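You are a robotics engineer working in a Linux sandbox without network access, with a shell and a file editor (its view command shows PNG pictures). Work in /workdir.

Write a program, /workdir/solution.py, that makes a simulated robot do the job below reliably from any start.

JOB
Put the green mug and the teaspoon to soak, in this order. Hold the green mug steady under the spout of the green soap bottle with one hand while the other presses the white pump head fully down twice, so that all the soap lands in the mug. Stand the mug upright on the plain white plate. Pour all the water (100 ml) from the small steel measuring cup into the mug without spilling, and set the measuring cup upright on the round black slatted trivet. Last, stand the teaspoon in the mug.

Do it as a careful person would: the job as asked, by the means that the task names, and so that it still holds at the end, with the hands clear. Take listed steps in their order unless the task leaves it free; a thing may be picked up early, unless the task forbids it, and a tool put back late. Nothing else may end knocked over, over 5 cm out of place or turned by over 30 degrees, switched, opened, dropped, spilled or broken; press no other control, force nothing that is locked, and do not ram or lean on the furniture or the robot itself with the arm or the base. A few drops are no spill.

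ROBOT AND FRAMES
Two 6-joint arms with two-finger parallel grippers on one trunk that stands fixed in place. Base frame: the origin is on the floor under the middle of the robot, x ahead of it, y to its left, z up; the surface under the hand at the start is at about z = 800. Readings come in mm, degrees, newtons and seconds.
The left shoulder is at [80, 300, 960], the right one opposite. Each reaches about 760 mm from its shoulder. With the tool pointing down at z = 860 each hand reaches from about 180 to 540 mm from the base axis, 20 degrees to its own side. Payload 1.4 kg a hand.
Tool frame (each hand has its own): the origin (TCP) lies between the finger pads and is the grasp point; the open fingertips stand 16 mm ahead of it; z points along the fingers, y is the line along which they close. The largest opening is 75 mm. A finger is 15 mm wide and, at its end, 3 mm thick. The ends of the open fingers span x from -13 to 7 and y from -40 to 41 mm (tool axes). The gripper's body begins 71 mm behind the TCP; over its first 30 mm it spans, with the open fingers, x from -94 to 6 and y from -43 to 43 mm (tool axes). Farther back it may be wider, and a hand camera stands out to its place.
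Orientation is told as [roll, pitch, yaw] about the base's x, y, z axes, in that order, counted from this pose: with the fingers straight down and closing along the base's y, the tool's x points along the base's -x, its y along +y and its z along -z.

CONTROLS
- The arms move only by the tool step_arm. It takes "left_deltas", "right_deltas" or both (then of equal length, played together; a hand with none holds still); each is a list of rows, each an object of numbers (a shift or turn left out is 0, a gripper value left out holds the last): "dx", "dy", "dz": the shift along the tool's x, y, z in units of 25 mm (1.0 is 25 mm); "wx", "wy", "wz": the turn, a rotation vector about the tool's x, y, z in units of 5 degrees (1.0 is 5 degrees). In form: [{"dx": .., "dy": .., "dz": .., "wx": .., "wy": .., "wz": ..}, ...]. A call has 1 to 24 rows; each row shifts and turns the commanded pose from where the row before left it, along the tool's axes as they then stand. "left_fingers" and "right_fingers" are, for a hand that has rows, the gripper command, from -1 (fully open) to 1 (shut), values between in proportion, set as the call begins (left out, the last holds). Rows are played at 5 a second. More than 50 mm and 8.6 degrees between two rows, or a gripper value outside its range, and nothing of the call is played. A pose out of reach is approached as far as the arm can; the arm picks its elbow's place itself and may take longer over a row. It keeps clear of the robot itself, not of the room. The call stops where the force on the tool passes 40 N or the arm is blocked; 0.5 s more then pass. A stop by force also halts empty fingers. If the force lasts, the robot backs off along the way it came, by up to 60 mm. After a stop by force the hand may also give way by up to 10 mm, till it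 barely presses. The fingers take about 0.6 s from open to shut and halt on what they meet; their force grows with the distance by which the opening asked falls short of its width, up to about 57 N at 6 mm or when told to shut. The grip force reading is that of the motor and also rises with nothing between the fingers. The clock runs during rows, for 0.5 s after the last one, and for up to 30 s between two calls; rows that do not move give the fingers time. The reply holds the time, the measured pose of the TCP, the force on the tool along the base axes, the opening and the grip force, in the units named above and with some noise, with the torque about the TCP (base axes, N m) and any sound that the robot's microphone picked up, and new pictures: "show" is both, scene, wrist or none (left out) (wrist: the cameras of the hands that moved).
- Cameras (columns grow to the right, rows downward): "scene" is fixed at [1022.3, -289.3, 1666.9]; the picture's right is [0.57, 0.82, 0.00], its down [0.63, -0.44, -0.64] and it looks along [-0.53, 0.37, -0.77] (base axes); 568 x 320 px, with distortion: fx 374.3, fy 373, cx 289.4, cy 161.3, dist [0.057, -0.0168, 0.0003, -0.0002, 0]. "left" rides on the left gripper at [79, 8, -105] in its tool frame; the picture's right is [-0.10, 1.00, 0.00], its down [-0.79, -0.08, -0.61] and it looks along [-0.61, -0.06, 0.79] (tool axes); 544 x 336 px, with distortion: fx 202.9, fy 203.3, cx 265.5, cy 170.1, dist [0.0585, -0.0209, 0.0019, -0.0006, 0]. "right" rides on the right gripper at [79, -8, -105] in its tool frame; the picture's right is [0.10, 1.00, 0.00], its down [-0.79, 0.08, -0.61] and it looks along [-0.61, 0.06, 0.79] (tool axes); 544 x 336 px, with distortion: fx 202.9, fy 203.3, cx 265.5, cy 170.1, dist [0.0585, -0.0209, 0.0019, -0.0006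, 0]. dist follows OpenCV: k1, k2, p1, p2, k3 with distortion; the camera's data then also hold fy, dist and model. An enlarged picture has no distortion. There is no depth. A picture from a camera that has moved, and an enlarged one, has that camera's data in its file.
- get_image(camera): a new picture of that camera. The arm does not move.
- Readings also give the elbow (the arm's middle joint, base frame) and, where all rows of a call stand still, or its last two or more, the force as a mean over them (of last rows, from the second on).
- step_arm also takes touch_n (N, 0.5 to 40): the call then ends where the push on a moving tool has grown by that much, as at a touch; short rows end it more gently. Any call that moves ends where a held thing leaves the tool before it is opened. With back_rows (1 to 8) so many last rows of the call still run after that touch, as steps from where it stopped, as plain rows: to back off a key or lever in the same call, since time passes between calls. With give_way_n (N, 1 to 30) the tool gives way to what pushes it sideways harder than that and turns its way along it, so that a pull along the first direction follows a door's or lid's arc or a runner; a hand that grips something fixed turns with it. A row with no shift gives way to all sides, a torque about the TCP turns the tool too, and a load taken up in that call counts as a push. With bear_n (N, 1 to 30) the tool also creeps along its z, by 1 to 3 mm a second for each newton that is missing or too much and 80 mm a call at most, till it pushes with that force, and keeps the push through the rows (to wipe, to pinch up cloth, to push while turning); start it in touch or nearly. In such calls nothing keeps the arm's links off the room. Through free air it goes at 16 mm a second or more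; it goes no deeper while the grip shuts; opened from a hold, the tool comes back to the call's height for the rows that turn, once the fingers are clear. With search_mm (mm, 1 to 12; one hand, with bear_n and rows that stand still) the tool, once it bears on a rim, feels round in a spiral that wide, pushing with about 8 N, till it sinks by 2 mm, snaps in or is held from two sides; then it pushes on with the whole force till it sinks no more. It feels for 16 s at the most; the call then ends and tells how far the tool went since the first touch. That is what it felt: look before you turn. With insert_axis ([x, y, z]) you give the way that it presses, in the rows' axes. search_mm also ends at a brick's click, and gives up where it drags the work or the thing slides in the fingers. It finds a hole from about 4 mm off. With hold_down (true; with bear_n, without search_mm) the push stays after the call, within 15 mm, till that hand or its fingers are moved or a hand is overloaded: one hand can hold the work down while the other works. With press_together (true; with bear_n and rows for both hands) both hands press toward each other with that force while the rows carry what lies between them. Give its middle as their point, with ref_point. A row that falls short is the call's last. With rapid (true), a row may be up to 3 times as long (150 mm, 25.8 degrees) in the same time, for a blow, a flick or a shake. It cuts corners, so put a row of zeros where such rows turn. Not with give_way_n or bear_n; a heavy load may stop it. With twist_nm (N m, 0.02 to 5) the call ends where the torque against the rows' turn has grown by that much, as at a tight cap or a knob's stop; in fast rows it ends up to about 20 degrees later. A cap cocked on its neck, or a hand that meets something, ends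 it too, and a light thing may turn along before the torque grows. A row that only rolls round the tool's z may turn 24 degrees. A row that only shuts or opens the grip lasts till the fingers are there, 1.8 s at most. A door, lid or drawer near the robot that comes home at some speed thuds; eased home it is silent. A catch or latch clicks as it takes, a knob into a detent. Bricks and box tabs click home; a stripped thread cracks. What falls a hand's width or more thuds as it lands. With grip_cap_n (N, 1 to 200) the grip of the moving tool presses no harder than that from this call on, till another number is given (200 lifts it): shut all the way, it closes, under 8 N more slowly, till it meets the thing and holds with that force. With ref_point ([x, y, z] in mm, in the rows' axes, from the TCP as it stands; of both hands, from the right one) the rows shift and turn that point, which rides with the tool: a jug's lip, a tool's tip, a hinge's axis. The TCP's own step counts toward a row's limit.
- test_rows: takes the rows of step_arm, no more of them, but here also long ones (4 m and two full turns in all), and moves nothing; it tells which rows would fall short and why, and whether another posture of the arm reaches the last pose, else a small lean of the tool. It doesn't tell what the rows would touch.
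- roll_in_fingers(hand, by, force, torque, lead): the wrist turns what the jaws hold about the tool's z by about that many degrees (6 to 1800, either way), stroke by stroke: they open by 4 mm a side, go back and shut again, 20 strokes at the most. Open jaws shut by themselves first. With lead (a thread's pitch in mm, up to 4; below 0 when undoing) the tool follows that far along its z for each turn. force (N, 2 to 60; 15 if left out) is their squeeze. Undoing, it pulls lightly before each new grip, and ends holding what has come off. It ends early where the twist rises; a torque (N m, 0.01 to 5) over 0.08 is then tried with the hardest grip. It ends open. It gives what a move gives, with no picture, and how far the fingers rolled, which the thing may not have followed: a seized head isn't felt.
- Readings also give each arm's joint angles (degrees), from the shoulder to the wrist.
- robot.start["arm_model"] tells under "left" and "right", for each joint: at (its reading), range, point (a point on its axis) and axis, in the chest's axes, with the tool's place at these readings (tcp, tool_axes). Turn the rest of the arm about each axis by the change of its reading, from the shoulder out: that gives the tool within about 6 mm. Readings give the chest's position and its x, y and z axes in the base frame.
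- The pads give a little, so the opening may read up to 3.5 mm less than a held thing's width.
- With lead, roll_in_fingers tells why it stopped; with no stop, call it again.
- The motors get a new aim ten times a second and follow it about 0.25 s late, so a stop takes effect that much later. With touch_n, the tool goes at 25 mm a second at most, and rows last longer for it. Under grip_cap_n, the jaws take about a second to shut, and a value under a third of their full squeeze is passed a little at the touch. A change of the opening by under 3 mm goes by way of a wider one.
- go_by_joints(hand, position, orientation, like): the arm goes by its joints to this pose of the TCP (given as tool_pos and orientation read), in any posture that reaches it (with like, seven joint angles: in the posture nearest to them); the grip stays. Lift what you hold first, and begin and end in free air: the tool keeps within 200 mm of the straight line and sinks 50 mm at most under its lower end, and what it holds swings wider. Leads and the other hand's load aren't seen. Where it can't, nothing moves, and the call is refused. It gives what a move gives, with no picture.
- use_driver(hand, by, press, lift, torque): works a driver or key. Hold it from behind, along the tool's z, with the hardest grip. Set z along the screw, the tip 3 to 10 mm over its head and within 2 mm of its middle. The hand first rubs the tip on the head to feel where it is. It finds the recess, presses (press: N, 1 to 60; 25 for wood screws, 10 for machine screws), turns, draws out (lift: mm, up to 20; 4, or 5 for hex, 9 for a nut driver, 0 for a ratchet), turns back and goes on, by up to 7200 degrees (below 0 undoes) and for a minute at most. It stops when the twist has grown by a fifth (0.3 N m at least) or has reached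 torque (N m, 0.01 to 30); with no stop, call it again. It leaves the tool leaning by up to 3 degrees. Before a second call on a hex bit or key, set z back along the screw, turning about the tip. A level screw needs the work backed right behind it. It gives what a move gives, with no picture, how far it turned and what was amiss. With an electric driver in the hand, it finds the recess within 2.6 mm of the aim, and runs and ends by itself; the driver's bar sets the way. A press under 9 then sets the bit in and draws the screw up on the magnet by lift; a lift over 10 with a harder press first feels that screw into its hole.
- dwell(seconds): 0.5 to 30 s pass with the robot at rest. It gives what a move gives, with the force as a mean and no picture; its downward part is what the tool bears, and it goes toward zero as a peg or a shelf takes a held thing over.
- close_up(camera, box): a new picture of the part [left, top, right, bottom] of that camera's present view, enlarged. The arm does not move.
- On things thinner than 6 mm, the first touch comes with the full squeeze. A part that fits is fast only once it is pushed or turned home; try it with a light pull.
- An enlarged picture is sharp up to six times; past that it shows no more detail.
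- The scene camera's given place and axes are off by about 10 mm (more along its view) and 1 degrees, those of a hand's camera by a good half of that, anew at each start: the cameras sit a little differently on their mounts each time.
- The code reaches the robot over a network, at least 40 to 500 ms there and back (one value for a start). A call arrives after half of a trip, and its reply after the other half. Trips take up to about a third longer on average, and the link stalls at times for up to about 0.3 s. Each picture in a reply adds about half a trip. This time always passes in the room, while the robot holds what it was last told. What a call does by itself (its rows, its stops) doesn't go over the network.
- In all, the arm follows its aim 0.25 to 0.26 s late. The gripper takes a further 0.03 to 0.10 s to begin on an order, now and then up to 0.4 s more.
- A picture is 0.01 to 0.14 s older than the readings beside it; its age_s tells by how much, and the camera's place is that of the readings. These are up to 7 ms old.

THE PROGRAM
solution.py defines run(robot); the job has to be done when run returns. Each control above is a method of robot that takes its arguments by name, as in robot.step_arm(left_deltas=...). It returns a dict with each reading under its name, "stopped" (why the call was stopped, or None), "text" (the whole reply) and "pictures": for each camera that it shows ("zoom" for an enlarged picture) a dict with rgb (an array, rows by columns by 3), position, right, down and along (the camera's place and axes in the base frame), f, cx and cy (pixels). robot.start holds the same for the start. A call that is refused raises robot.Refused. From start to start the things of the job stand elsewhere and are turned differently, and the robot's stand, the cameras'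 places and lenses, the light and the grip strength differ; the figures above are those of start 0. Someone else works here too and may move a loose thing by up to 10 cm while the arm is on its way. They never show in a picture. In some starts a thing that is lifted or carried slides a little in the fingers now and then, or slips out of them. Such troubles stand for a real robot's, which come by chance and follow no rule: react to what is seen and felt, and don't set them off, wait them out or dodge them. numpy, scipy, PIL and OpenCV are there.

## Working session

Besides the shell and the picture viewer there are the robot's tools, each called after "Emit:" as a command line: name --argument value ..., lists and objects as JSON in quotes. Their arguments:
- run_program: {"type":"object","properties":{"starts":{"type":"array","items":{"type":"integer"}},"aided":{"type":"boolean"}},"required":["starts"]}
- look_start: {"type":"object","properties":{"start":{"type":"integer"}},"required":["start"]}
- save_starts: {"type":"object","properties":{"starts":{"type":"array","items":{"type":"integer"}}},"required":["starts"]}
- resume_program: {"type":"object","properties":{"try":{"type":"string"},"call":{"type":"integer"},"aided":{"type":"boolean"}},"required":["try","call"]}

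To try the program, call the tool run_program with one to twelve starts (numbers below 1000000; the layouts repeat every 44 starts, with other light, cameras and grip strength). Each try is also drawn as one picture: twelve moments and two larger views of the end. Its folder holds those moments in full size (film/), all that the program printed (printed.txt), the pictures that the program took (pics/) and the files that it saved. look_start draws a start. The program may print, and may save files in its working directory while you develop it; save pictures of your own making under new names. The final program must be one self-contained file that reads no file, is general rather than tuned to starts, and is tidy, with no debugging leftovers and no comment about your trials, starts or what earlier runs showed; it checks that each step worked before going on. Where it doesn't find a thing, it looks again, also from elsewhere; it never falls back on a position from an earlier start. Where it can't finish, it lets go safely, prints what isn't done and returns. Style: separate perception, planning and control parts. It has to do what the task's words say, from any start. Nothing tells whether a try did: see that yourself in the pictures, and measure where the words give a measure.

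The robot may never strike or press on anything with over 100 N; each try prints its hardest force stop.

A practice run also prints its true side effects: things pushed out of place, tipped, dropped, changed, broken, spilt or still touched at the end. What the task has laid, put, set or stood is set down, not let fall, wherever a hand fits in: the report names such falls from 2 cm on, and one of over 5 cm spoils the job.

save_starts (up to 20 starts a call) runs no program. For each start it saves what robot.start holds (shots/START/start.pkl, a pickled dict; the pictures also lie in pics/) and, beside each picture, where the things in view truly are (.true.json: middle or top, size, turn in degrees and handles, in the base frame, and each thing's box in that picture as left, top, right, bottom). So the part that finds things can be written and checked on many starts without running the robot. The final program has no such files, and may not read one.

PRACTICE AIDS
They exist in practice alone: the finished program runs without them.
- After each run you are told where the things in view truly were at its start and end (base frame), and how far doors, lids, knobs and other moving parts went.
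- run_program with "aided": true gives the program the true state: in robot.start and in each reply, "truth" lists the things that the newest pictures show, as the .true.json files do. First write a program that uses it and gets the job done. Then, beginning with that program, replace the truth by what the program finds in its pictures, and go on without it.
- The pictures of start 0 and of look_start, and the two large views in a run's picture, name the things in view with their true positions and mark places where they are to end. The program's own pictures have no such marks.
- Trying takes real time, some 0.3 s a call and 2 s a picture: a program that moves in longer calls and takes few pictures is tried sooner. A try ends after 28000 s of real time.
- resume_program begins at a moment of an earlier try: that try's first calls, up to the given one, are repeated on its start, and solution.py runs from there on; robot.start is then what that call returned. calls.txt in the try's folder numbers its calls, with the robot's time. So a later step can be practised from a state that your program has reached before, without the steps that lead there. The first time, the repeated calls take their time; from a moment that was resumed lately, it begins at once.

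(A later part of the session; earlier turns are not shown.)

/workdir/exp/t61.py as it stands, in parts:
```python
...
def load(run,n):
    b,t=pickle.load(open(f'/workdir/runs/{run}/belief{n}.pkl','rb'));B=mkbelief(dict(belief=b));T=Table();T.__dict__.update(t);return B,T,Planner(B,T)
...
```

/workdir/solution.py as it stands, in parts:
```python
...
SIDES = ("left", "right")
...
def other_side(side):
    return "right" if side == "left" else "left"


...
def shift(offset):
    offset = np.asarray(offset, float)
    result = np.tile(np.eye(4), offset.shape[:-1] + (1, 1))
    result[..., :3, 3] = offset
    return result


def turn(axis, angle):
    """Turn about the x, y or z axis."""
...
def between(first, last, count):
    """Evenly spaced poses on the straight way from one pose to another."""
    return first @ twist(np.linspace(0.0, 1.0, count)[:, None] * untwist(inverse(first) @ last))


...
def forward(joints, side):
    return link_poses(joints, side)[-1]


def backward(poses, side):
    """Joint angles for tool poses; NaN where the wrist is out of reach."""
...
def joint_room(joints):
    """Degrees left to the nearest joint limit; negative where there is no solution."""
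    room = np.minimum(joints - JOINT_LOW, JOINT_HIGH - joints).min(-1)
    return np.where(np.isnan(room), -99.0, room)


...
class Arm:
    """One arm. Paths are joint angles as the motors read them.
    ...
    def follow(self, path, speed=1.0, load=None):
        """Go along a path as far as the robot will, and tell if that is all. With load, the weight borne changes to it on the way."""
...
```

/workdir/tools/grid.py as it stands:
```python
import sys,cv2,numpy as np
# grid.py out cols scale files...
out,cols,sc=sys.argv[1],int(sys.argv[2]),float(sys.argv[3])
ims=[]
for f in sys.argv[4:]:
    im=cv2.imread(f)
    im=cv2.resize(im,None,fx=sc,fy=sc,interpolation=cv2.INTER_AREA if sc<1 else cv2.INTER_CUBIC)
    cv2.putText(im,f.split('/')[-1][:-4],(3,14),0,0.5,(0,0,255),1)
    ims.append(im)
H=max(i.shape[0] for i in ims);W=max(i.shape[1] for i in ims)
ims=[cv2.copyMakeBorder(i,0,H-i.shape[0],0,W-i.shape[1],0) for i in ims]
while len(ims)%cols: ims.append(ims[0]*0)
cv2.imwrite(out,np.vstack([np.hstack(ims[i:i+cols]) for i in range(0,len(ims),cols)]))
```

Emit:
run_program --starts '[236,237,238,239,240,241,242,243,244,245,246,247]'

```text
start 236: the program ran to its end; ended at 569 s after 549 calls; force stops 0; side effects: none; picture: runs/059_start236/film.png
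truly, at the start (base frame, mm): mug middle [376.0, -184.0, 847.0], turned 5.0 degrees; soap pump middle [519.0, -250.0, 965.0], slid to -0.0 (shut 0.0, open 13.0); side plate middle [350.0, -442.0, 810.0], turned 30.0 degrees; measuring cup middle [429.0, 11.0, 826.0], turned -84.0 degrees; trivet middle [752.0, -148.0, 809.0], turned 5.0 degrees; teaspoon middle [604.0, -104.0, 807.0], turned 71.0 degrees; soap bottle middle [530.0, -250.0, 866.0], turned 0.0 degrees; small tray middle [717.0, -424.0, 810.0], turned 90.0 degrees; plastic cup middle [723.0, -474.0, 841.0], turned 65.0 degrees; measuring jug middle [730.0, 100.0, 872.0], turned 50.0 degrees; kitchen roll middle [320.0, -700.0, 915.0], turned 90.0 degrees
truly, at the end (base frame, mm): mug middle [367.0, -458.0, 854.0], turned -50.0 degrees; soap pump middle [519.0, -250.0, 965.0], slid to -0.0 (shut 0.0, open 13.0); side plate middle [350.0, -442.0, 810.0], turned 30.0 degrees; measuring cup middle [717.0, -148.0, 844.0], turned 180.0 degrees; trivet middle [752.0, -148.0, 809.0], turned 5.0 degrees; teaspoon middle [367.0, -463.0, 877.0], turned 132.0 degrees; kitchen roll middle [320.0, -700.0, 915.0], turned 90.0 degrees; soap bottle middle [530.0, -250.0, 866.0], turned 0.0 degrees
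truly, parts that move: soap pump slides from 0 (shut) to 13 (open) mm: -0 at the start, -0 to 3.9 on the way, -0 at the end; thermometer button slides from 0 (shut) to 2 (open) mm: -0 at the start, -0 to -0 on the way, -0 at the end
teaspoon in the mug: the right arm was stopped: stopped in row 8 (right hand): the held thing left the tool; the commanded pose is now the measured one
All steps done.

start 237: the program ran to its end; ended at 492 s after 501 calls; force stops 0; side effects: none; picture: runs/059_start237/film.png
truly, at the start (base frame, mm): mug middle [433.0, 49.0, 847.0], turned -28.0 degrees; soap pump middle [619.0, 50.0, 965.0], slid to -0.0 (shut 0.0, open 13.0); side plate middle [540.0, -150.0, 810.0], turned 90.0 degrees; measuring cup middle [507.0, 282.0, 826.0], turned -162.0 degrees; trivet middle [770.0, 180.0, 809.0], turned 90.0 degrees; teaspoon middle [665.0, 368.0, 807.0], turned 110.0 degrees; kitchen roll middle [420.0, -400.0, 915.0], turned 90.0 degrees; soap bottle middle [630.0, 50.0, 866.0], turned 0.0 degrees; frying pan middle [786.0, -366.0, 840.0], turned 109.0 degrees; plastic cup middle [823.0, -174.0, 841.0], turned 65.0 degrees; small tray middle [817.0, -124.0, 810.0], turned 90.0 degrees; skimmer middle [450.0, -700.0, 809.0], turned 90.0 degrees; tongs middle [585.0, -705.0, 815.0], turned 90.0 degrees; measuring jug middle [830.0, 400.0, 872.0], turned 50.0 degrees
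truly, at the end (base frame, mm): mug middle [541.0, -172.0, 854.0], turned -91.0 degrees; soap pump middle [619.0, 50.0, 965.0], slid to -0.0 (shut 0.0, open 13.0); side plate middle [540.0, -150.0, 810.0], turned 90.0 degrees; measuring cup middle [733.0, 180.0, 844.0], turned -179.0 degrees; trivet middle [770.0, 180.0, 809.0], turned 90.0 degrees; teaspoon middle [555.0, -170.0, 876.0], turned 135.0 degrees; kitchen roll middle [420.0, -400.0, 915.0], turned 90.0 degrees
truly, parts that move: soap pump slides from 0 (shut) to 13 (open) mm: -0 at the start, -0 to 3.8 on the way, -0 at the end
All steps done.

start 238: the program ran to its end; ended at 519 s after 485 calls; force stops 0; side effects: none; picture: runs/059_start238/film.png
truly, at the start (base frame, mm): mug middle [346.0, -161.0, 847.0], turned 174.0 degrees; soap pump middle [569.0, -200.0, 965.0], slid to -0.0 (shut 0.0, open 13.0); side plate middle [419.0, -405.0, 810.0], turned -24.0 degrees; measuring cup middle [389.0, -37.0, 826.0], turned -180.0 degrees; trivet middle [745.0, -97.0, 809.0], turned 2.0 degrees; teaspoon middle [556.0, 173.0, 807.0], turned -112.0 degrees; soap bottle middle [580.0, -200.0, 866.0], turned 0.0 degrees; kitchen roll middle [370.0, -650.0, 915.0], turned 90.0 degrees; small tray middle [767.0, -374.0, 810.0], turned 90.0 degrees; plastic cup middle [773.0, -424.0, 841.0], turned 65.0 degrees; measuring jug middle [780.0, 150.0, 872.0], turned 50.0 degrees
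truly, at the end (base frame, mm): mug middle [413.0, -399.0, 854.0], turned 145.0 degrees; soap pump middle [569.0, -200.0, 965.0], slid to -0.0 (shut 0.0, open 13.0); side plate middle [419.0, -405.0, 810.0], turned -24.0 degrees; measuring cup middle [708.0, -97.0, 844.0], turned 180.0 degrees; trivet middle [745.0, -97.0, 809.0], turned 2.0 degrees; teaspoon middle [441.0, -429.0, 878.0], turned 135.0 degrees; kitchen roll middle [370.0, -650.0, 915.0], turned 90.0 degrees
truly, parts that move: soap pump slides from 0 (shut) to 13 (open) mm: -0 at the start, -0 to 4.3 on the way, -0 at the end
All steps done.

start 239: the program ran to its end; ended at 564 s after 540 calls; force stops 0; side effects: none; picture: runs/059_start239/film.png
truly, at the start (base frame, mm): mug middle [442.0, 68.0, 847.0], turned 90.0 degrees; soap pump middle [519.0, 50.0, 965.0], slid to -0.0 (shut 0.0, open 13.0); side plate middle [353.0, -168.0, 810.0], turned 152.0 degrees; measuring cup middle [342.0, 229.0, 826.0], turned -61.0 degrees; trivet middle [746.0, 191.0, 809.0], turned -179.0 degrees; teaspoon middle [535.0, 185.0, 807.0], turned 80.0 degrees; kitchen roll middle [320.0, -400.0, 915.0], turned 90.0 degrees; soap bottle middle [530.0, 50.0, 866.0], turned 0.0 degrees; frying pan middle [686.0, -366.0, 840.0], turned 109.0 degrees; measuring jug middle [730.0, 400.0, 872.0], turned 50.0 degrees; plastic cup middle [723.0, -174.0, 841.0], turned 65.0 degrees; small tray middle [717.0, -124.0, 810.0], turned 90.0 degrees; skimmer middle [350.0, -700.0, 809.0], turned 90.0 degrees; tongs middle [485.0, -705.0, 815.0], turned 90.0 degrees
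truly, at the end (base frame, mm): mug middle [362.0, -153.0, 854.0], turned 61.0 degrees; soap pump middle [519.0, 50.0, 965.0], slid to -0.0 (shut 0.0, open 13.0); side plate middle [353.0, -168.0, 810.0], turned 152.0 degrees; measuring cup middle [712.0, 213.0, 844.0], turned 149.0 degrees; trivet middle [746.0, 191.0, 809.0], turned -179.0 degrees; teaspoon middle [374.0, -173.0, 877.0], turned 174.0 degrees; kitchen roll middle [320.0, -400.0, 915.0], turned 90.0 degrees; skimmer middle [350.0, -700.0, 809.0], turned 90.0 degrees
truly, parts that move: soap pump slides from 0 (shut) to 13 (open) mm: -0 at the start, -0 to 3.6 on the way, -0 at the end; thermometer button slides from 0 (shut) to 2 (open) mm: -0 at the start, -0 to -0 on the way, -0 at the end
soap in the mug: the mug has been moved
All steps done.

start 240: the program ran to its end; ended at 653 s after 503 calls; force stops 0; side effects: none; picture: runs/059_start240/film.png
truly, at the start (base frame, mm): mug middle [355.0, -233.0, 847.0], turned 66.0 degrees; soap pump middle [519.0, -250.0, 965.0], slid to -0.0 (shut 0.0, open 13.0); side plate middle [381.0, -422.0, 810.0], turned -87.0 degrees; measuring cup middle [356.0, 10.0, 826.0], turned 110.0 degrees; trivet middle [744.0, -148.0, 809.0], turned -95.0 degrees; teaspoon middle [529.0, 26.0, 807.0], turned 40.0 degrees; soap bottle middle [530.0, -250.0, 866.0], turned 0.0 degrees; small tray middle [717.0, -424.0, 810.0], turned 90.0 degrees; plastic cup middle [723.0, -474.0, 841.0], turned 65.0 degrees; measuring jug middle [730.0, 100.0, 872.0], turned 50.0 degrees; kitchen roll middle [320.0, -700.0, 915.0], turned 90.0 degrees
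truly, at the end (base frame, mm): mug middle [394.0, -410.0, 854.0], turned 60.0 degrees; soap pump middle [519.0, -250.0, 965.0], slid to -0.0 (shut 0.0, open 13.0); side plate middle [381.0, -422.0, 810.0], turned -87.0 degrees; measuring cup middle [703.0, -147.0, 844.0], turned 180.0 degrees; trivet middle [744.0, -148.0, 809.0], turned -95.0 degrees; teaspoon middle [386.0, -402.0, 879.0], turned -88.0 degrees; kitchen roll middle [320.0, -700.0, 915.0], turned 90.0 degrees; soap bottle middle [530.0, -250.0, 866.0], turned 0.0 degrees
truly, parts that move: soap pump slides from 0 (shut) to 13 (open) mm: -0 at the start, -0 to 3.6 on the way, -0 at the end; thermometer button slides from 0 (shut) to 2 (open) mm: -0 at the start, -0 to -0 on the way, -0 at the end
teaspoon in the mug: the spoon needs another way
All steps done.

start 241: the program ran to its end; ended at 590 s after 578 calls; force stops 0; side effects: none; picture: runs/059_start241/film.png
truly, at the start (base frame, mm): mug middle [420.0, 62.0, 847.0], turned 97.0 degrees; soap pump middle [569.0, -50.0, 965.0], slid to -0.0 (shut 0.0, open 13.0); side plate middle [417.0, -276.0, 810.0], turned -165.0 degrees; measuring cup middle [426.0, 239.0, 826.0], turned 103.0 degrees; trivet middle [751.0, 61.0, 809.0], turned 178.0 degrees; teaspoon middle [629.0, 291.0, 807.0], turned 102.0 degrees; kitchen roll middle [370.0, -500.0, 915.0], turned 90.0 degrees; soap bottle middle [580.0, -50.0, 866.0], turned 0.0 degrees; plastic cup middle [773.0, -274.0, 841.0], turned 65.0 degrees; measuring jug middle [780.0, 300.0, 872.0], turned 50.0 degrees; small tray middle [767.0, -224.0, 810.0], turned 90.0 degrees; frying pan middle [736.0, -466.0, 840.0], turned 109.0 degrees
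truly, at the end (base frame, mm): mug middle [436.0, -278.0, 854.0], turned -16.0 degrees; soap pump middle [569.0, -50.0, 965.0], slid to -0.0 (shut 0.0, open 13.0); side plate middle [417.0, -276.0, 810.0], turned -165.0 degrees; measuring cup middle [676.0, 80.0, 844.0], turned 165.0 degrees; trivet middle [751.0, 61.0, 809.0], turned 178.0 degrees; teaspoon middle [423.0, -297.0, 879.0], turned 103.0 degrees; kitchen roll middle [370.0, -500.0, 915.0], turned 90.0 degrees
truly, parts that move: soap pump slides from 0 (shut) to 13 (open) mm: -0 at the start, -0 to 3.5 on the way, -0 at the end; thermometer button slides from 0 (shut) to 2 (open) mm: -0 at the start, -0 to -0 on the way, -0 at the end
water in the mug: the left arm was stopped: stopped in row 12 (left hand): the held thing left the tool; the commanded pose is now the measured one
All steps done.
In doubt: the cup fell with the water in it, so some may have been spilt

start 242: the program ran to its end; ended at 563 s after 573 calls; force stops 0; side effects: none; picture: runs/059_start242/film.png
truly, at the start (base frame, mm): mug middle [447.0, 43.0, 847.0], turned 88.0 degrees; soap pump middle [569.0, 0.0, 965.0], slid to -0.0 (shut 0.0, open 13.0); side plate middle [389.0, -237.0, 810.0], turned -132.0 degrees; measuring cup middle [497.0, 156.0, 826.0], turned 1.0 degrees; trivet middle [720.0, 130.0, 809.0], turned 90.0 degrees; teaspoon middle [589.0, 309.0, 807.0], turned 60.0 degrees; kitchen roll middle [370.0, -450.0, 915.0], turned 90.0 degrees; soap bottle middle [580.0, 0.0, 866.0], turned 0.0 degrees; measuring jug middle [780.0, 350.0, 872.0], turned 50.0 degrees; plastic cup middle [773.0, -224.0, 841.0], turned 65.0 degrees; small tray middle [767.0, -174.0, 810.0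], turned 90.0 degrees; frying pan middle [736.0, -416.0, 840.0], turned 109.0 degrees
truly, at the end (base frame, mm): mug middle [384.0, -220.0, 854.0], turned 104.0 degrees; soap pump middle [569.0, 0.0, 965.0], slid to -0.0 (shut 0.0, open 13.0); side plate middle [389.0, -237.0, 810.0], turned -132.0 degrees; measuring cup middle [677.0, 131.0, 844.0], turned 180.0 degrees; trivet middle [720.0, 130.0, 809.0], turned 90.0 degrees; teaspoon middle [402.0, -253.0, 877.0], turned 126.0 degrees; kitchen roll middle [370.0, -450.0, 915.0], turned 90.0 degrees
truly, parts that move: soap pump slides from 0 (shut) to 13 (open) mm: -0 at the start, -0 to 2.9 on the way, -0 at the end; thermometer button slides from 0 (shut) to 2 (open) mm: -0 at the start, -0 to -0 on the way, -0 at the end
soap in the mug: the mug has been moved
water in the mug: the left arm was stopped: stopped in row 12 (left hand): the held thing left the tool; the commanded pose is now the measured one
All steps done.
In doubt: the cup fell with the water in it, so some may have been spilt

start 243: the program ran to its end; ended at 658 s after 548 calls; force stops 0; side effects: none; picture: runs/059_start243/film.png
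truly, at the start (base frame, mm): mug middle [367.0, 183.0, 847.0], turned -111.0 degrees; soap pump middle [569.0, 200.0, 965.0], slid to -0.0 (shut 0.0, open 13.0); side plate middle [414.0, -20.0, 810.0], turned 168.0 degrees; measuring cup middle [423.0, 427.0, 826.0], turned 53.0 degrees; trivet middle [751.0, 339.0, 809.0], turned 90.0 degrees; teaspoon middle [603.0, 560.0, 807.0], turned 119.0 degrees; kitchen roll middle [370.0, -250.0, 915.0], turned 90.0 degrees; skimmer middle [400.0, -550.0, 809.0], turned 90.0 degrees; soap bottle middle [580.0, 200.0, 866.0], turned 0.0 degrees; tongs middle [535.0, -555.0, 815.0], turned 90.0 degrees; oil bottle middle [450.0, -800.0, 931.0], turned 90.0 degrees; frying pan middle [736.0, -216.0, 840.0], turned 109.0 degrees; lid middle [450.0, -800.0, 1058.0], turned 90.0 degrees
truly, at the end (base frame, mm): mug middle [397.0, -19.0, 854.0], turned 166.0 degrees; soap pump middle [569.0, 200.0, 965.0], slid to -0.0 (shut 0.0, open 13.0); side plate middle [414.0, -20.0, 810.0], turned 168.0 degrees; measuring cup middle [713.0, 339.0, 844.0], turned -179.0 degrees; trivet middle [751.0, 339.0, 809.0], turned 90.0 degrees; teaspoon middle [430.0, -39.0, 878.0], turned 137.0 degrees; kitchen roll middle [370.0, -250.0, 915.0], turned 90.0 degrees; skimmer middle [400.0, -550.0, 809.0], turned 90.0 degrees; lid middle [450.0, -800.0, 1058.0], turned 90.0 degrees; tongs middle [535.0, -555.0, 815.0], turned 90.0 degrees
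truly, parts that move: soap pump slides from 0 (shut) to 13 (open) mm: -0 at the start, -0 to 4.3 on the way, -0 at the end; thermometer button slides from 0 (shut) to 2 (open) mm: -0 at the start, -0 to -0 on the way, -0 at the end
soap in the mug: the mug has been moved
All steps done.

start 244: the program ran to its end; ended at 452 s after 445 calls; force stops 0; side effects: none; picture: runs/059_start244/film.png
truly, at the start (base frame, mm): mug middle [410.0, -23.0, 847.0], turned 172.0 degrees; soap pump middle [519.0, -50.0, 965.0], slid to -0.0 (shut 0.0, open 13.0); side plate middle [388.0, -214.0, 810.0], turned 176.0 degrees; measuring cup middle [409.0, 89.0, 826.0], turned -175.0 degrees; trivet middle [726.0, 64.0, 809.0], turned -18.0 degrees; teaspoon middle [511.0, 301.0, 807.0], turned -132.0 degrees; kitchen roll middle [320.0, -500.0, 915.0], turned 90.0 degrees; soap bottle middle [530.0, -50.0, 866.0], turned 0.0 degrees; plastic cup middle [723.0, -274.0, 841.0], turned 65.0 degrees; measuring jug middle [730.0, 300.0, 872.0], turned 50.0 degrees; small tray middle [717.0, -224.0, 810.0], turned 90.0 degrees; frying pan middle [686.0, -466.0, 840.0], turned 109.0 degrees
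truly, at the end (base frame, mm): mug middle [376.0, -208.0, 854.0], turned 150.0 degrees; soap pump middle [519.0, -50.0, 965.0], slid to -0.0 (shut 0.0, open 13.0); side plate middle [388.0, -214.0, 810.0], turned 176.0 degrees; measuring cup middle [688.0, 75.0, 844.0], turned 164.0 degrees; trivet middle [726.0, 64.0, 809.0], turned -18.0 degrees; teaspoon middle [390.0, -239.0, 877.0], turned 93.0 degrees; kitchen roll middle [320.0, -500.0, 915.0], turned 90.0 degrees
truly, parts that move: soap pump slides from 0 (shut) to 13 (open) mm: -0 at the start, -0 to 2.7 on the way, -0 at the end
All steps done.

start 245: the program ran to its end; ended at 428 s after 438 calls; force stops 0; side effects: none; picture: runs/059_start245/film.png
truly, at the start (base frame, mm): mug middle [402.0, 38.0, 847.0], turned -158.0 degrees; soap pump middle [569.0, 0.0, 965.0], slid to -0.0 (shut 0.0, open 13.0); side plate middle [392.0, -213.0, 810.0], turned -139.0 degrees; measuring cup middle [409.0, 258.0, 826.0], turned 125.0 degrees; trivet middle [741.0, 85.0, 809.0], turned 173.0 degrees; teaspoon middle [560.0, 354.0, 807.0], turned 89.0 degrees; kitchen roll middle [370.0, -450.0, 915.0], turned 90.0 degrees; soap bottle middle [580.0, 0.0, 866.0], turned 0.0 degrees; plastic cup middle [773.0, -224.0, 841.0], turned 65.0 degrees; measuring jug middle [780.0, 350.0, 872.0], turned 50.0 degrees; small tray middle [767.0, -174.0, 810.0], turned 90.0 degrees; frying pan middle [736.0, -416.0, 840.0], turned 109.0 degrees
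truly, at the end (base frame, mm): mug middle [385.0, -198.0, 854.0], turned 120.0 degrees; soap pump middle [569.0, 0.0, 965.0], slid to -0.0 (shut 0.0, open 13.0); side plate middle [392.0, -213.0, 810.0], turned -139.0 degrees; measuring cup middle [705.0, 95.0, 844.0], turned 165.0 degrees; trivet middle [741.0, 85.0, 809.0], turned 173.0 degrees; teaspoon middle [393.0, -235.0, 877.0], turned 95.0 degrees; kitchen roll middle [370.0, -450.0, 915.0], turned 90.0 degrees
truly, parts that move: soap pump slides from 0 (shut) to 13 (open) mm: -0 at the start, -0 to 3.1 on the way, -0 at the end; thermometer button slides from 0 (shut) to 2 (open) mm: -0 at the start, -0 to -0 on the way, -0 at the end
All steps done.

start 246: the program ran to its end; ended at 508 s after 487 calls; force stops 0; side effects: none; picture: runs/059_start246/film.png
truly, at the start (base frame, mm): mug middle [441.0, 42.0, 847.0], turned 141.0 degrees; soap pump middle [569.0, 0.0, 965.0], slid to -0.0 (shut 0.0, open 13.0); side plate middle [439.0, -211.0, 810.0], turned -1.0 degrees; measuring cup middle [439.0, 345.0, 826.0], turned 102.0 degrees; trivet middle [749.0, 113.0, 809.0], turned 90.0 degrees; teaspoon middle [590.0, 216.0, 807.0], turned -96.0 degrees; kitchen roll middle [370.0, -450.0, 915.0], turned 90.0 degrees; soap bottle middle [580.0, 0.0, 866.0], turned 0.0 degrees; plastic cup middle [773.0, -224.0, 841.0], turned 65.0 degrees; measuring jug middle [780.0, 350.0, 872.0], turned 50.0 degrees; small tray middle [767.0, -174.0, 810.0], turned 90.0 degrees; frying pan middle [736.0, -416.0, 840.0], turned 109.0 degrees
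truly, at the end (base frame, mm): mug middle [430.0, -197.0, 854.0], turned 120.0 degrees; soap pump middle [569.0, 0.0, 965.0], slid to -0.0 (shut 0.0, open 13.0); side plate middle [439.0, -211.0, 810.0], turned -1.0 degrees; measuring cup middle [690.0, 118.0, 844.0], turned 180.0 degrees; trivet middle [749.0, 113.0, 809.0], turned 90.0 degrees; teaspoon middle [437.0, -234.0, 877.0], turned 95.0 degrees; kitchen roll middle [370.0, -450.0, 915.0], turned 90.0 degrees
truly, parts that move: soap pump slides from 0 (shut) to 13 (open) mm: -0 at the start, -0 to 2 on the way, -0 at the end; thermometer button slides from 0 (shut) to 2 (open) mm: -0 at the start, -0 to -0 on the way, -0 at the end
All steps done.

start 247: the program ran to its end; ended at 647 s after 578 calls; force stops 0; side effects: none; picture: runs/059_start247/film.png
truly, at the start (base frame, mm): mug middle [591.0, -179.0, 847.0], turned -147.0 degrees; soap pump middle [756.0, -22.0, 965.0], slid to -0.0 (shut 0.0, open 13.0); side plate middle [779.0, -288.0, 810.0], turned -72.0 degrees; measuring cup middle [446.0, 45.0, 826.0], turned -148.0 degrees; trivet middle [771.0, 177.0, 809.0], turned 135.0 degrees; teaspoon middle [566.0, 192.0, 807.0], turned -157.0 degrees; measuring jug middle [658.0, 375.0, 872.0], turned 95.0 degrees
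truly, at the end (base frame, mm): mug middle [751.0, -286.0, 854.0], turned -179.0 degrees; soap pump middle [756.0, -22.0, 965.0], slid to -0.0 (shut 0.0, open 13.0); side plate middle [779.0, -288.0, 810.0], turned -72.0 degrees; measuring cup middle [731.0, 165.0, 844.0], turned -165.0 degrees; trivet middle [771.0, 177.0, 809.0], turned 135.0 degrees; teaspoon middle [791.0, -286.0, 877.0], turned -175.0 degrees
truly, parts that move: soap pump slides from 0 (shut) to 13 (open) mm: -0 at the start, -0 to 3 on the way, -0 at the end
All steps done.
```

View /workdir/runs/059_start241/film.png

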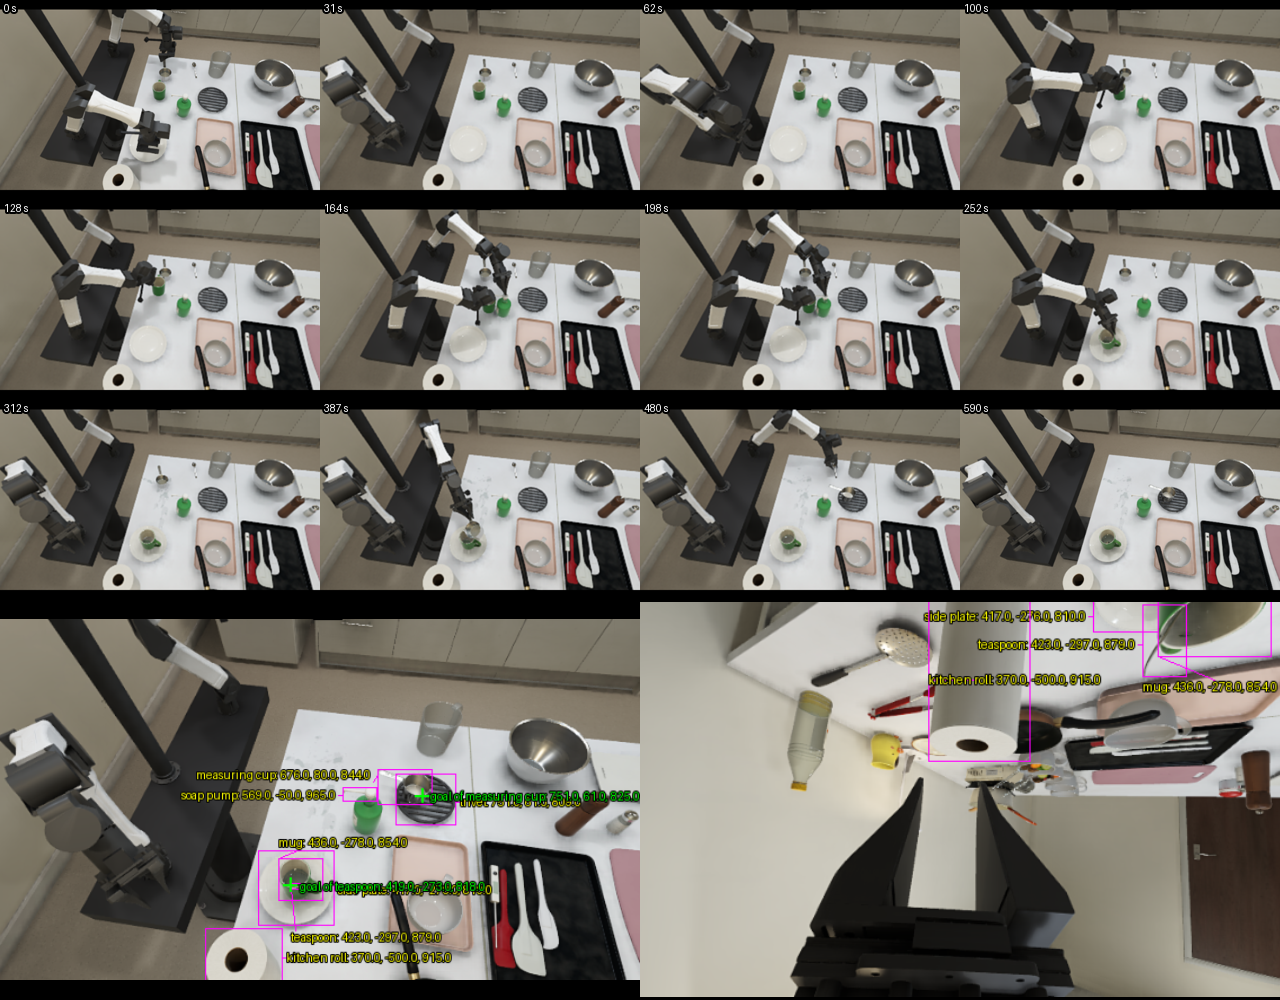

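```bash
cd /workdir && for s in 241 242 236; do echo == $s; ls runs/059_start$s/pics | wc -l; grep -n go_by runs/059_start$s/calls.txt; done; ls runs/059_start241/pics | head -8; ls runs/059_start241/film
```

```text
== 241
324
274:274 300.9 s go_by_joints
275:275 301.8 s go_by_joints
== 242
330
349:349 358.8 s go_by_joints
350:350 359.5 s go_by_joints
== 236
316
447:447 473.2 s go_by_joints
448:448 474.0 s go_by_joints
000_left.json
000_left.png
000_right.json
000_right.png
000_scene.json
000_scene.png
001_zoom.json
001_zoom.png
00_0s.png
01_31s.png
02_62s.png
03_100s.png
04_128s.png
05_164s.png
06_198s.png
07_252s.png
08_312s.png
09_387s.png
10_480s.png
11_590s.png
```

```bash
cd /workdir && python3 - <<'E'
import cv2,numpy as np,glob
rows=[]
for s in (241,242):
    fs=sorted(glob.glob(f'runs/059_start{s}/film/*.png'))
    ims=[cv2.imread(fs[i]) for i in (7,8,11)]
    print(fs[7:],ims[0].shape)
    h,w=ims[0].shape[:2]
    rows.append(np.hstack([cv2.resize(im[int(h*.2):int(h*.62),int(w*.38):int(w*.68)],None,fx=2.6*568/w,fy=2.6*568/w,interpolation=cv2.INTER_CUBIC) for im in ims]))
cv2.imwrite('view/a.png',np.vstack(rows))
E
sed -n 255,280p runs/059_start241/calls.txt | tr '\n' ';'; echo; sed -n 330,352p runs/059_start242/calls.txt | tr '\n' ';'
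```

```text
['runs/059_start241/film/07_252s.png', 'runs/059_start241/film/08_312s.png', 'runs/059_start241/film/09_387s.png', 'runs/059_start241/film/10_480s.png', 'runs/059_start241/film/11_590s.png'] (400, 640, 3)
['runs/059_start242/film/07_256s.png', 'runs/059_start242/film/08_319s.png', 'runs/059_start242/film/09_393s.png', 'runs/059_start242/film/10_465s.png', 'runs/059_start242/film/11_563s.png'] (400, 640, 3)
255 282.5 s get_image;256 282.9 s close_up;257 283.2 s test_rows;258 285.2 s step_arm;259 286.4 s dwell;260 286.5 s get_image;261 286.9 s close_up;262 287.2 s test_rows;263 288.2 s step_arm;264 290.3 s step_arm;265 290.4 s test_rows;266 292.3 s step_arm;267 292.4 s test_rows;268 294.7 s step_arm;269 295.8 s dwell;270 295.9 s get_image;271 296.3 s close_up;272 297.1 s test_rows;273 300.0 s step_arm;274 300.9 s go_by_joints;275 301.8 s go_by_joints;276 303.8 s step_arm;277 304.2 s test_rows;278 306.4 s step_arm;279 306.6 s test_rows;280 311.8 s step_arm;
330 341.8 s test_rows;331 342.8 s step_arm;332 342.8 s test_rows;333 343.8 s step_arm;334 344.9 s dwell;335 344.9 s get_image;336 345.2 s close_up;337 345.5 s test_rows;338 346.4 s step_arm;339 348.4 s step_arm;340 348.5 s test_rows;341 350.2 s step_arm;342 350.3 s test_rows;343 352.5 s step_arm;344 353.5 s dwell;345 353.6 s get_image;346 353.8 s close_up;347 355.2 s test_rows;348 358.0 s step_arm;349 358.8 s go_by_joints;350 359.5 s go_by_joints;351 361.5 s step_arm;352 361.7 s test_rows;
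```

View /workdir/view/a.png

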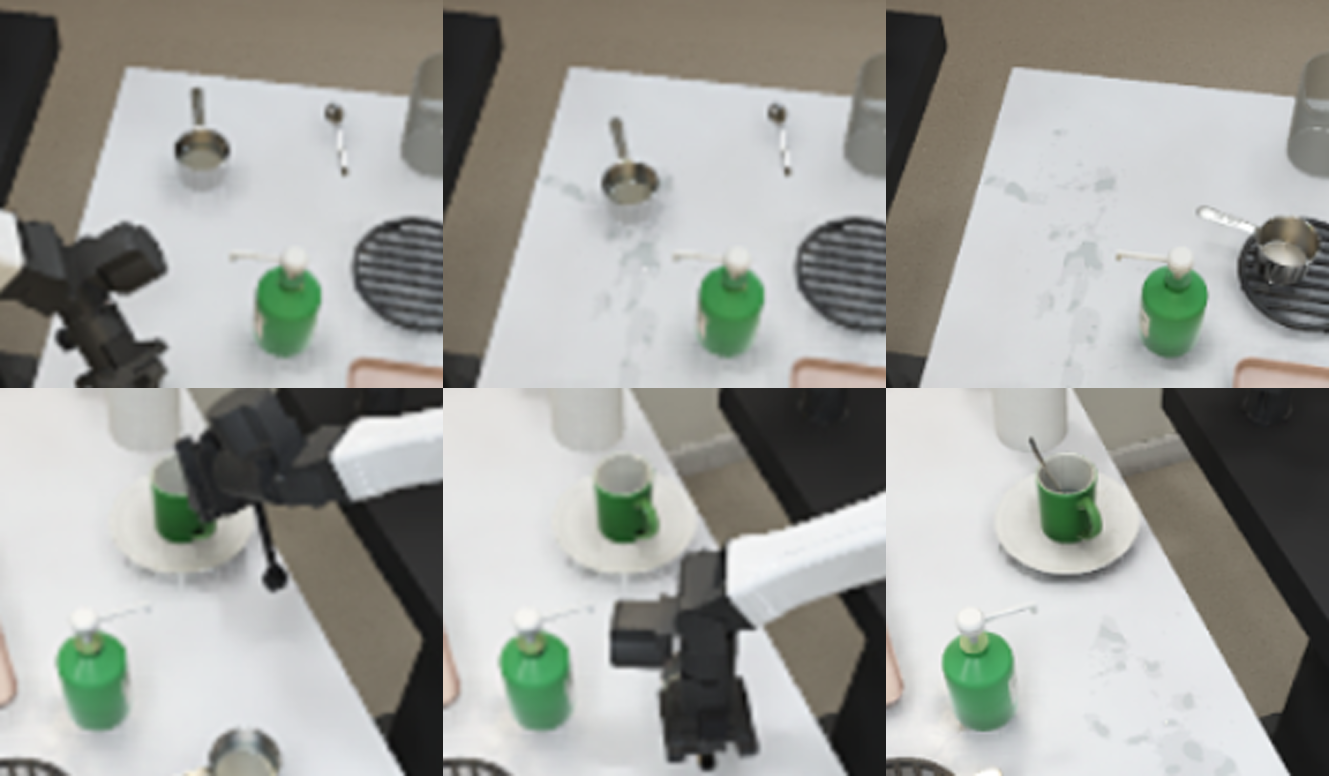

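```bash
cd /workdir && awk '$2>355 && $2<425' runs/059_start241/calls.txt | tr '\n' ';' | sed 's/ s / /g'; echo; awk '$2>400 && $2<470' runs/059_start242/calls.txt | tr '\n' ';' | sed 's/ s / /g'; echo; python3 - <<'E'
import pickle
d=pickle.load(open('/workdir/runs/055_start369/track040.pkl','rb'))
for k in ('mug','measuring cup'): print(d['truth'][k])
E
```

```text
332 355.4 close_up;333 356.2 test_rows;334 360.2 step_arm;335 361.4 dwell;336 361.5 get_image;337 361.9 close_up;338 362.3 test_rows;339 364.2 step_arm;340 364.3 test_rows;341 366.8 step_arm;342 366.9 test_rows;343 368.5 step_arm;344 369.7 dwell;345 369.8 get_image;346 370.3 close_up;347 370.7 test_rows;348 372.9 step_arm;349 373.1 test_rows;350 374.1 step_arm;351 374.2 test_rows;352 375.3 step_arm;353 376.4 dwell;354 376.5 get_image;355 376.9 close_up;356 377.3 test_rows;357 380.9 step_arm;358 381.1 test_rows;359 382.1 step_arm;360 383.2 dwell;361 383.4 get_image;362 383.8 close_up;363 384.1 test_rows;364 385.6 step_arm;365 385.7 test_rows;366 386.7 step_arm;367 386.9 test_rows;368 387.9 step_arm;369 388.1 test_rows;370 391.9 step_arm;371 394.5 dwell;372 395.7 dwell;373 395.8 get_image;374 398.6 dwell;375 398.7 test_rows;376 402.3 step_arm;377 402.5 test_rows;378 406.0 step_arm;379 406.5 test_rows;380 408.6 step_arm;381 408.7 test_rows;382 410.7 step_arm;383 410.9 test_rows;384 413.3 step_arm;385 413.5 test_rows;386 416.3 step_arm;387 416.4 test_rows;388 418.5 step_arm;389 418.6 test_rows;390 420.8 step_arm;391 422.0 dwell;392 422.1 get_image;393 422.5 close_up;394 422.9 test_rows;
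396 400.4 dwell;397 400.4 get_image;398 400.7 close_up;399 400.9 test_rows;400 401.9 step_arm;401 402.1 test_rows;402 403.0 step_arm;403 405.0 step_arm;404 405.1 test_rows;405 406.8 step_arm;406 406.9 test_rows;407 409.0 step_arm;408 410.1 dwell;409 410.1 get_image;410 410.4 close_up;411 411.8 test_rows;412 415.4 step_arm;413 415.5 test_rows;414 419.0 step_arm;415 419.1 test_rows;416 420.4 step_arm;417 421.5 dwell;418 421.6 get_image;419 421.8 close_up;420 422.0 test_rows;421 424.0 step_arm;422 425.1 dwell;423 425.1 get_image;424 425.4 close_up;425 425.6 test_rows;426 427.0 step_arm;427 427.1 test_rows;428 428.0 step_arm;429 429.1 dwell;430 429.1 get_image;431 429.4 close_up;432 429.6 test_rows;433 432.8 step_arm;434 432.8 test_rows;435 433.8 step_arm;436 434.9 dwell;437 434.9 get_image;438 435.1 close_up;439 435.4 test_rows;440 436.8 step_arm;441 436.8 test_rows;442 440.8 step_arm;443 443.3 dwell;444 444.4 dwell;445 444.4 get_image;446 447.1 dwell;447 447.1 test_rows;448 450.6 step_arm;449 450.7 test_rows;450 454.0 step_arm;451 455.0 test_rows;452 458.9 step_arm;453 459.0 test_rows;454 461.8 step_arm;455 462.8 dwell;456 462.9 get_image;457 463.2 close_up;458 463.4 test_rows;459 465.4 step_arm;460 466.4 dwell;461 466.5 get_image;462 466.7 close_up;463 466.9 test_rows;464 468.5 step_arm;465 468.6 test_rows;466 469.5 step_arm;
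{'name': 'mug', 'centre': [519.0, 33.0, 875.0], 'size': [116.0, 78.0, 95.0], 'yaw': -121.0, 'tilt': 1, 'foot_top_z': [827.0, 923.0], 'handles': [[492.0, -13.0, 883.0]]}
{'name': 'measuring cup', 'centre': [507.0, 282.0, 826.0], 'size': [165.0, 78.0, 52.0], 'yaw': -162.0, 'tilt': 0, 'foot_top_z': [800.0, 852.0], 'handles': [[460.0, 267.0, 850.0]]}
```

```bash
cd /workdir && cp exp/final_059.py solution.py && cat > /tmp/probe_tail.py <<'E'

def run(robot):
    arms = {s: Arm(robot, s) for s in SIDES}
    for s in SIDES: arms[s].partner = arms[other_side(s)]
    arm = arms["left"]
    start = forward(arm.goal, "left")
    print(start[:3, 3], arm.opening)
    there = shift([-10.0, 200.0, 0.0]) @ start
    arm.follow(backward(between(start, there, 10), "left"), 0.4)
    best = None
    for az in np.arange(0, 360, 15.0):
        poses = shift(there[:3, 3]) @ turn("z", az) @ turn("x", np.linspace(0, ANGLE, 20)) @ turn("z", -az) @ shift(-there[:3, 3]) @ there
        q = backward(poses, "left")
        r = joint_room(q).min()
        if best is None or r > best[0]: best = r, q, az
    print("room", best[0], best[2])
    arm.follow(best[1], 0.8)
    robot.dwell(seconds=4.0)
    robot.get_image(camera="scene")
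ANGLE = 115.0
E
cat /tmp/probe_tail.py >> solution.py
```

```text
(no output)
```

Emit:
resume_program --try "059_start241" --call 353

```text
start 241: the program ran to its end; ended at 394 s after 8 calls; force stops 0; side effects: measuring cup tipped; spilled 100 ml or g; measuring cup is still touched; something was spilt; picture: runs/060_start241/film.png
truly, at the start (base frame, mm): mug middle [420.0, 62.0, 847.0], turned 97.0 degrees; soap pump middle [569.0, -50.0, 965.0], slid to -0.0 (shut 0.0, open 13.0); side plate middle [417.0, -276.0, 810.0], turned -165.0 degrees; measuring cup middle [426.0, 239.0, 826.0], turned 103.0 degrees; trivet middle [751.0, 61.0, 809.0], turned 178.0 degrees; teaspoon middle [629.0, 291.0, 807.0], turned 102.0 degrees; kitchen roll middle [370.0, -500.0, 915.0], turned 90.0 degrees; soap bottle middle [580.0, -50.0, 866.0], turned 0.0 degrees; plastic cup middle [773.0, -274.0, 841.0], turned 65.0 degrees; measuring jug middle [780.0, 300.0, 872.0], turned 50.0 degrees; small tray middle [767.0, -224.0, 810.0], turned 90.0 degrees; frying pan middle [736.0, -466.0, 840.0], turned 109.0 degrees
truly, at the end (base frame, mm): mug middle [436.0, -278.0, 854.0], turned -16.0 degrees; soap pump middle [569.0, -50.0, 965.0], slid to -0.0 (shut 0.0, open 13.0); side plate middle [417.0, -276.0, 810.0], turned -165.0 degrees; measuring cup middle [437.0, 18.0, 974.0], turned 171.0 degrees; trivet middle [751.0, 61.0, 809.0], turned 178.0 degrees; teaspoon middle [629.0, 291.0, 807.0], turned 102.0 degrees; soap bottle middle [580.0, -50.0, 866.0], turned 0.0 degrees; kitchen roll middle [370.0, -500.0, 915.0], turned 90.0 degrees
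truly, parts that move: soap pump slides from 0 (shut) to 13 (open) mm: -0 at the start, -0 to 3.5 on the way, -0 at the end
[ 426.1 -186.5  956.3] 17.0
room 10.749318146921922 330.0
```

```bash
cd /workdir && sed -i 's/^ANGLE = .*/ANGLE = 36.0/' solution.py
```

```text
(no output)
```

Emit:
resume_program --try "059_start241" --call 353

```text
start 241: the program ran to its end; ended at 389 s after 6 calls; force stops 0; side effects: spilled 9 ml or g; measuring cup is still touched; something was spilt; picture: runs/061_start241/film.png
truly, at the start (base frame, mm): mug middle [420.0, 62.0, 847.0], turned 97.0 degrees; soap pump middle [569.0, -50.0, 965.0], slid to -0.0 (shut 0.0, open 13.0); side plate middle [417.0, -276.0, 810.0], turned -165.0 degrees; measuring cup middle [426.0, 239.0, 826.0], turned 103.0 degrees; trivet middle [751.0, 61.0, 809.0], turned 178.0 degrees; teaspoon middle [629.0, 291.0, 807.0], turned 102.0 degrees; kitchen roll middle [370.0, -500.0, 915.0], turned 90.0 degrees; soap bottle middle [580.0, -50.0, 866.0], turned 0.0 degrees; plastic cup middle [773.0, -274.0, 841.0], turned 65.0 degrees; measuring jug middle [780.0, 300.0, 872.0], turned 50.0 degrees; small tray middle [767.0, -224.0, 810.0], turned 90.0 degrees; frying pan middle [736.0, -466.0, 840.0], turned 109.0 degrees
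truly, at the end (base frame, mm): mug middle [436.0, -278.0, 854.0], turned -16.0 degrees; soap pump middle [569.0, -50.0, 965.0], slid to -0.0 (shut 0.0, open 13.0); side plate middle [417.0, -276.0, 810.0], turned -165.0 degrees; measuring cup middle [426.0, -11.0, 949.0], turned 129.0 degrees; trivet middle [751.0, 61.0, 809.0], turned 178.0 degrees; teaspoon middle [629.0, 291.0, 807.0], turned 102.0 degrees; soap bottle middle [580.0, -50.0, 866.0], turned 0.0 degrees; kitchen roll middle [370.0, -500.0, 915.0], turned 90.0 degrees
truly, parts that move: soap pump slides from 0 (shut) to 13 (open) mm: -0 at the start, -0 to -0 on the way, -0 at the end
[ 426.1 -186.5  956.3] 17.0
room 61.175135705148136 330.0
```

```bash
cd /workdir && sed -i 's/^ANGLE = .*/ANGLE = 34.3/' solution.py
```

```text
(no output)
```

Emit:
resume_program --try "059_start241" --call 353

```text
start 241: the program ran to its end; ended at 389 s after 6 calls; force stops 0; side effects: spilled 8 ml or g; measuring cup is still touched; something was spilt; picture: runs/062_start241/film.png
truly, at the start (base frame, mm): mug middle [420.0, 62.0, 847.0], turned 97.0 degrees; soap pump middle [569.0, -50.0, 965.0], slid to -0.0 (shut 0.0, open 13.0); side plate middle [417.0, -276.0, 810.0], turned -165.0 degrees; measuring cup middle [426.0, 239.0, 826.0], turned 103.0 degrees; trivet middle [751.0, 61.0, 809.0], turned 178.0 degrees; teaspoon middle [629.0, 291.0, 807.0], turned 102.0 degrees; kitchen roll middle [370.0, -500.0, 915.0], turned 90.0 degrees; soap bottle middle [580.0, -50.0, 866.0], turned 0.0 degrees; plastic cup middle [773.0, -274.0, 841.0], turned 65.0 degrees; measuring jug middle [780.0, 300.0, 872.0], turned 50.0 degrees; small tray middle [767.0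, -224.0, 810.0], turned 90.0 degrees; frying pan middle [736.0, -466.0, 840.0], turned 109.0 degrees
truly, at the end (base frame, mm): mug middle [436.0, -278.0, 854.0], turned -16.0 degrees; soap pump middle [569.0, -50.0, 965.0], slid to -0.0 (shut 0.0, open 13.0); side plate middle [417.0, -276.0, 810.0], turned -165.0 degrees; measuring cup middle [425.0, -12.0, 949.0], turned 128.0 degrees; trivet middle [751.0, 61.0, 809.0], turned 178.0 degrees; teaspoon middle [629.0, 291.0, 807.0], turned 102.0 degrees; soap bottle middle [580.0, -50.0, 866.0], turned 0.0 degrees; kitchen roll middle [370.0, -500.0, 915.0], turned 90.0 degrees
truly, parts that move: soap pump slides from 0 (shut) to 13 (open) mm: -0 at the start, -0 to -0 on the way, -0 at the end
[ 426.1 -186.5  956.3] 17.0
room 61.175135705148136 330.0
```

```bash
cd /workdir && sed -i 's/^ANGLE = .*/ANGLE = 10.0/' solution.py
```

```text
(no output)
```

Emit:
resume_program --try "059_start241" --call 353

```text
start 241: the program ran to its end; ended at 388 s after 6 calls; force stops 0; side effects: spilled 8 ml or g; measuring cup is still touched; something was spilt; picture: runs/063_start241/film.png
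truly, at the start (base frame, mm): mug middle [420.0, 62.0, 847.0], turned 97.0 degrees; soap pump middle [569.0, -50.0, 965.0], slid to -0.0 (shut 0.0, open 13.0); side plate middle [417.0, -276.0, 810.0], turned -165.0 degrees; measuring cup middle [426.0, 239.0, 826.0], turned 103.0 degrees; trivet middle [751.0, 61.0, 809.0], turned 178.0 degrees; teaspoon middle [629.0, 291.0, 807.0], turned 102.0 degrees; kitchen roll middle [370.0, -500.0, 915.0], turned 90.0 degrees; soap bottle middle [580.0, -50.0, 866.0], turned 0.0 degrees; plastic cup middle [773.0, -274.0, 841.0], turned 65.0 degrees; measuring jug middle [780.0, 300.0, 872.0], turned 50.0 degrees; small tray middle [767.0, -224.0, 810.0], turned 90.0 degrees; frying pan middle [736.0, -466.0, 840.0], turned 109.0 degrees
truly, at the end (base frame, mm): mug middle [436.0, -278.0, 854.0], turned -16.0 degrees; soap pump middle [569.0, -50.0, 965.0], slid to -0.0 (shut 0.0, open 13.0); side plate middle [417.0, -276.0, 810.0], turned -165.0 degrees; measuring cup middle [420.0, -15.0, 952.0], turned 122.0 degrees; trivet middle [751.0, 61.0, 809.0], turned 178.0 degrees; teaspoon middle [629.0, 291.0, 807.0], turned 102.0 degrees; soap bottle middle [580.0, -50.0, 866.0], turned 0.0 degrees; kitchen roll middle [370.0, -500.0, 915.0], turned 90.0 degrees
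truly, parts that move: soap pump slides from 0 (shut) to 13 (open) mm: -0 at the start, -0 to -0 on the way, -0 at the end
[ 426.1 -186.5  956.3] 17.0
room 61.175135705148136 0.0
```

```bash
cd /workdir && cp exp/final_059.py solution.py && python3 tools/grid.py view/a.png 4 0.5 $(for s in 236 237 238 239 240 243 244 245 246 247; do ls runs/059_start$s/film/11_*.png; done)
```

```text
(no output)
```

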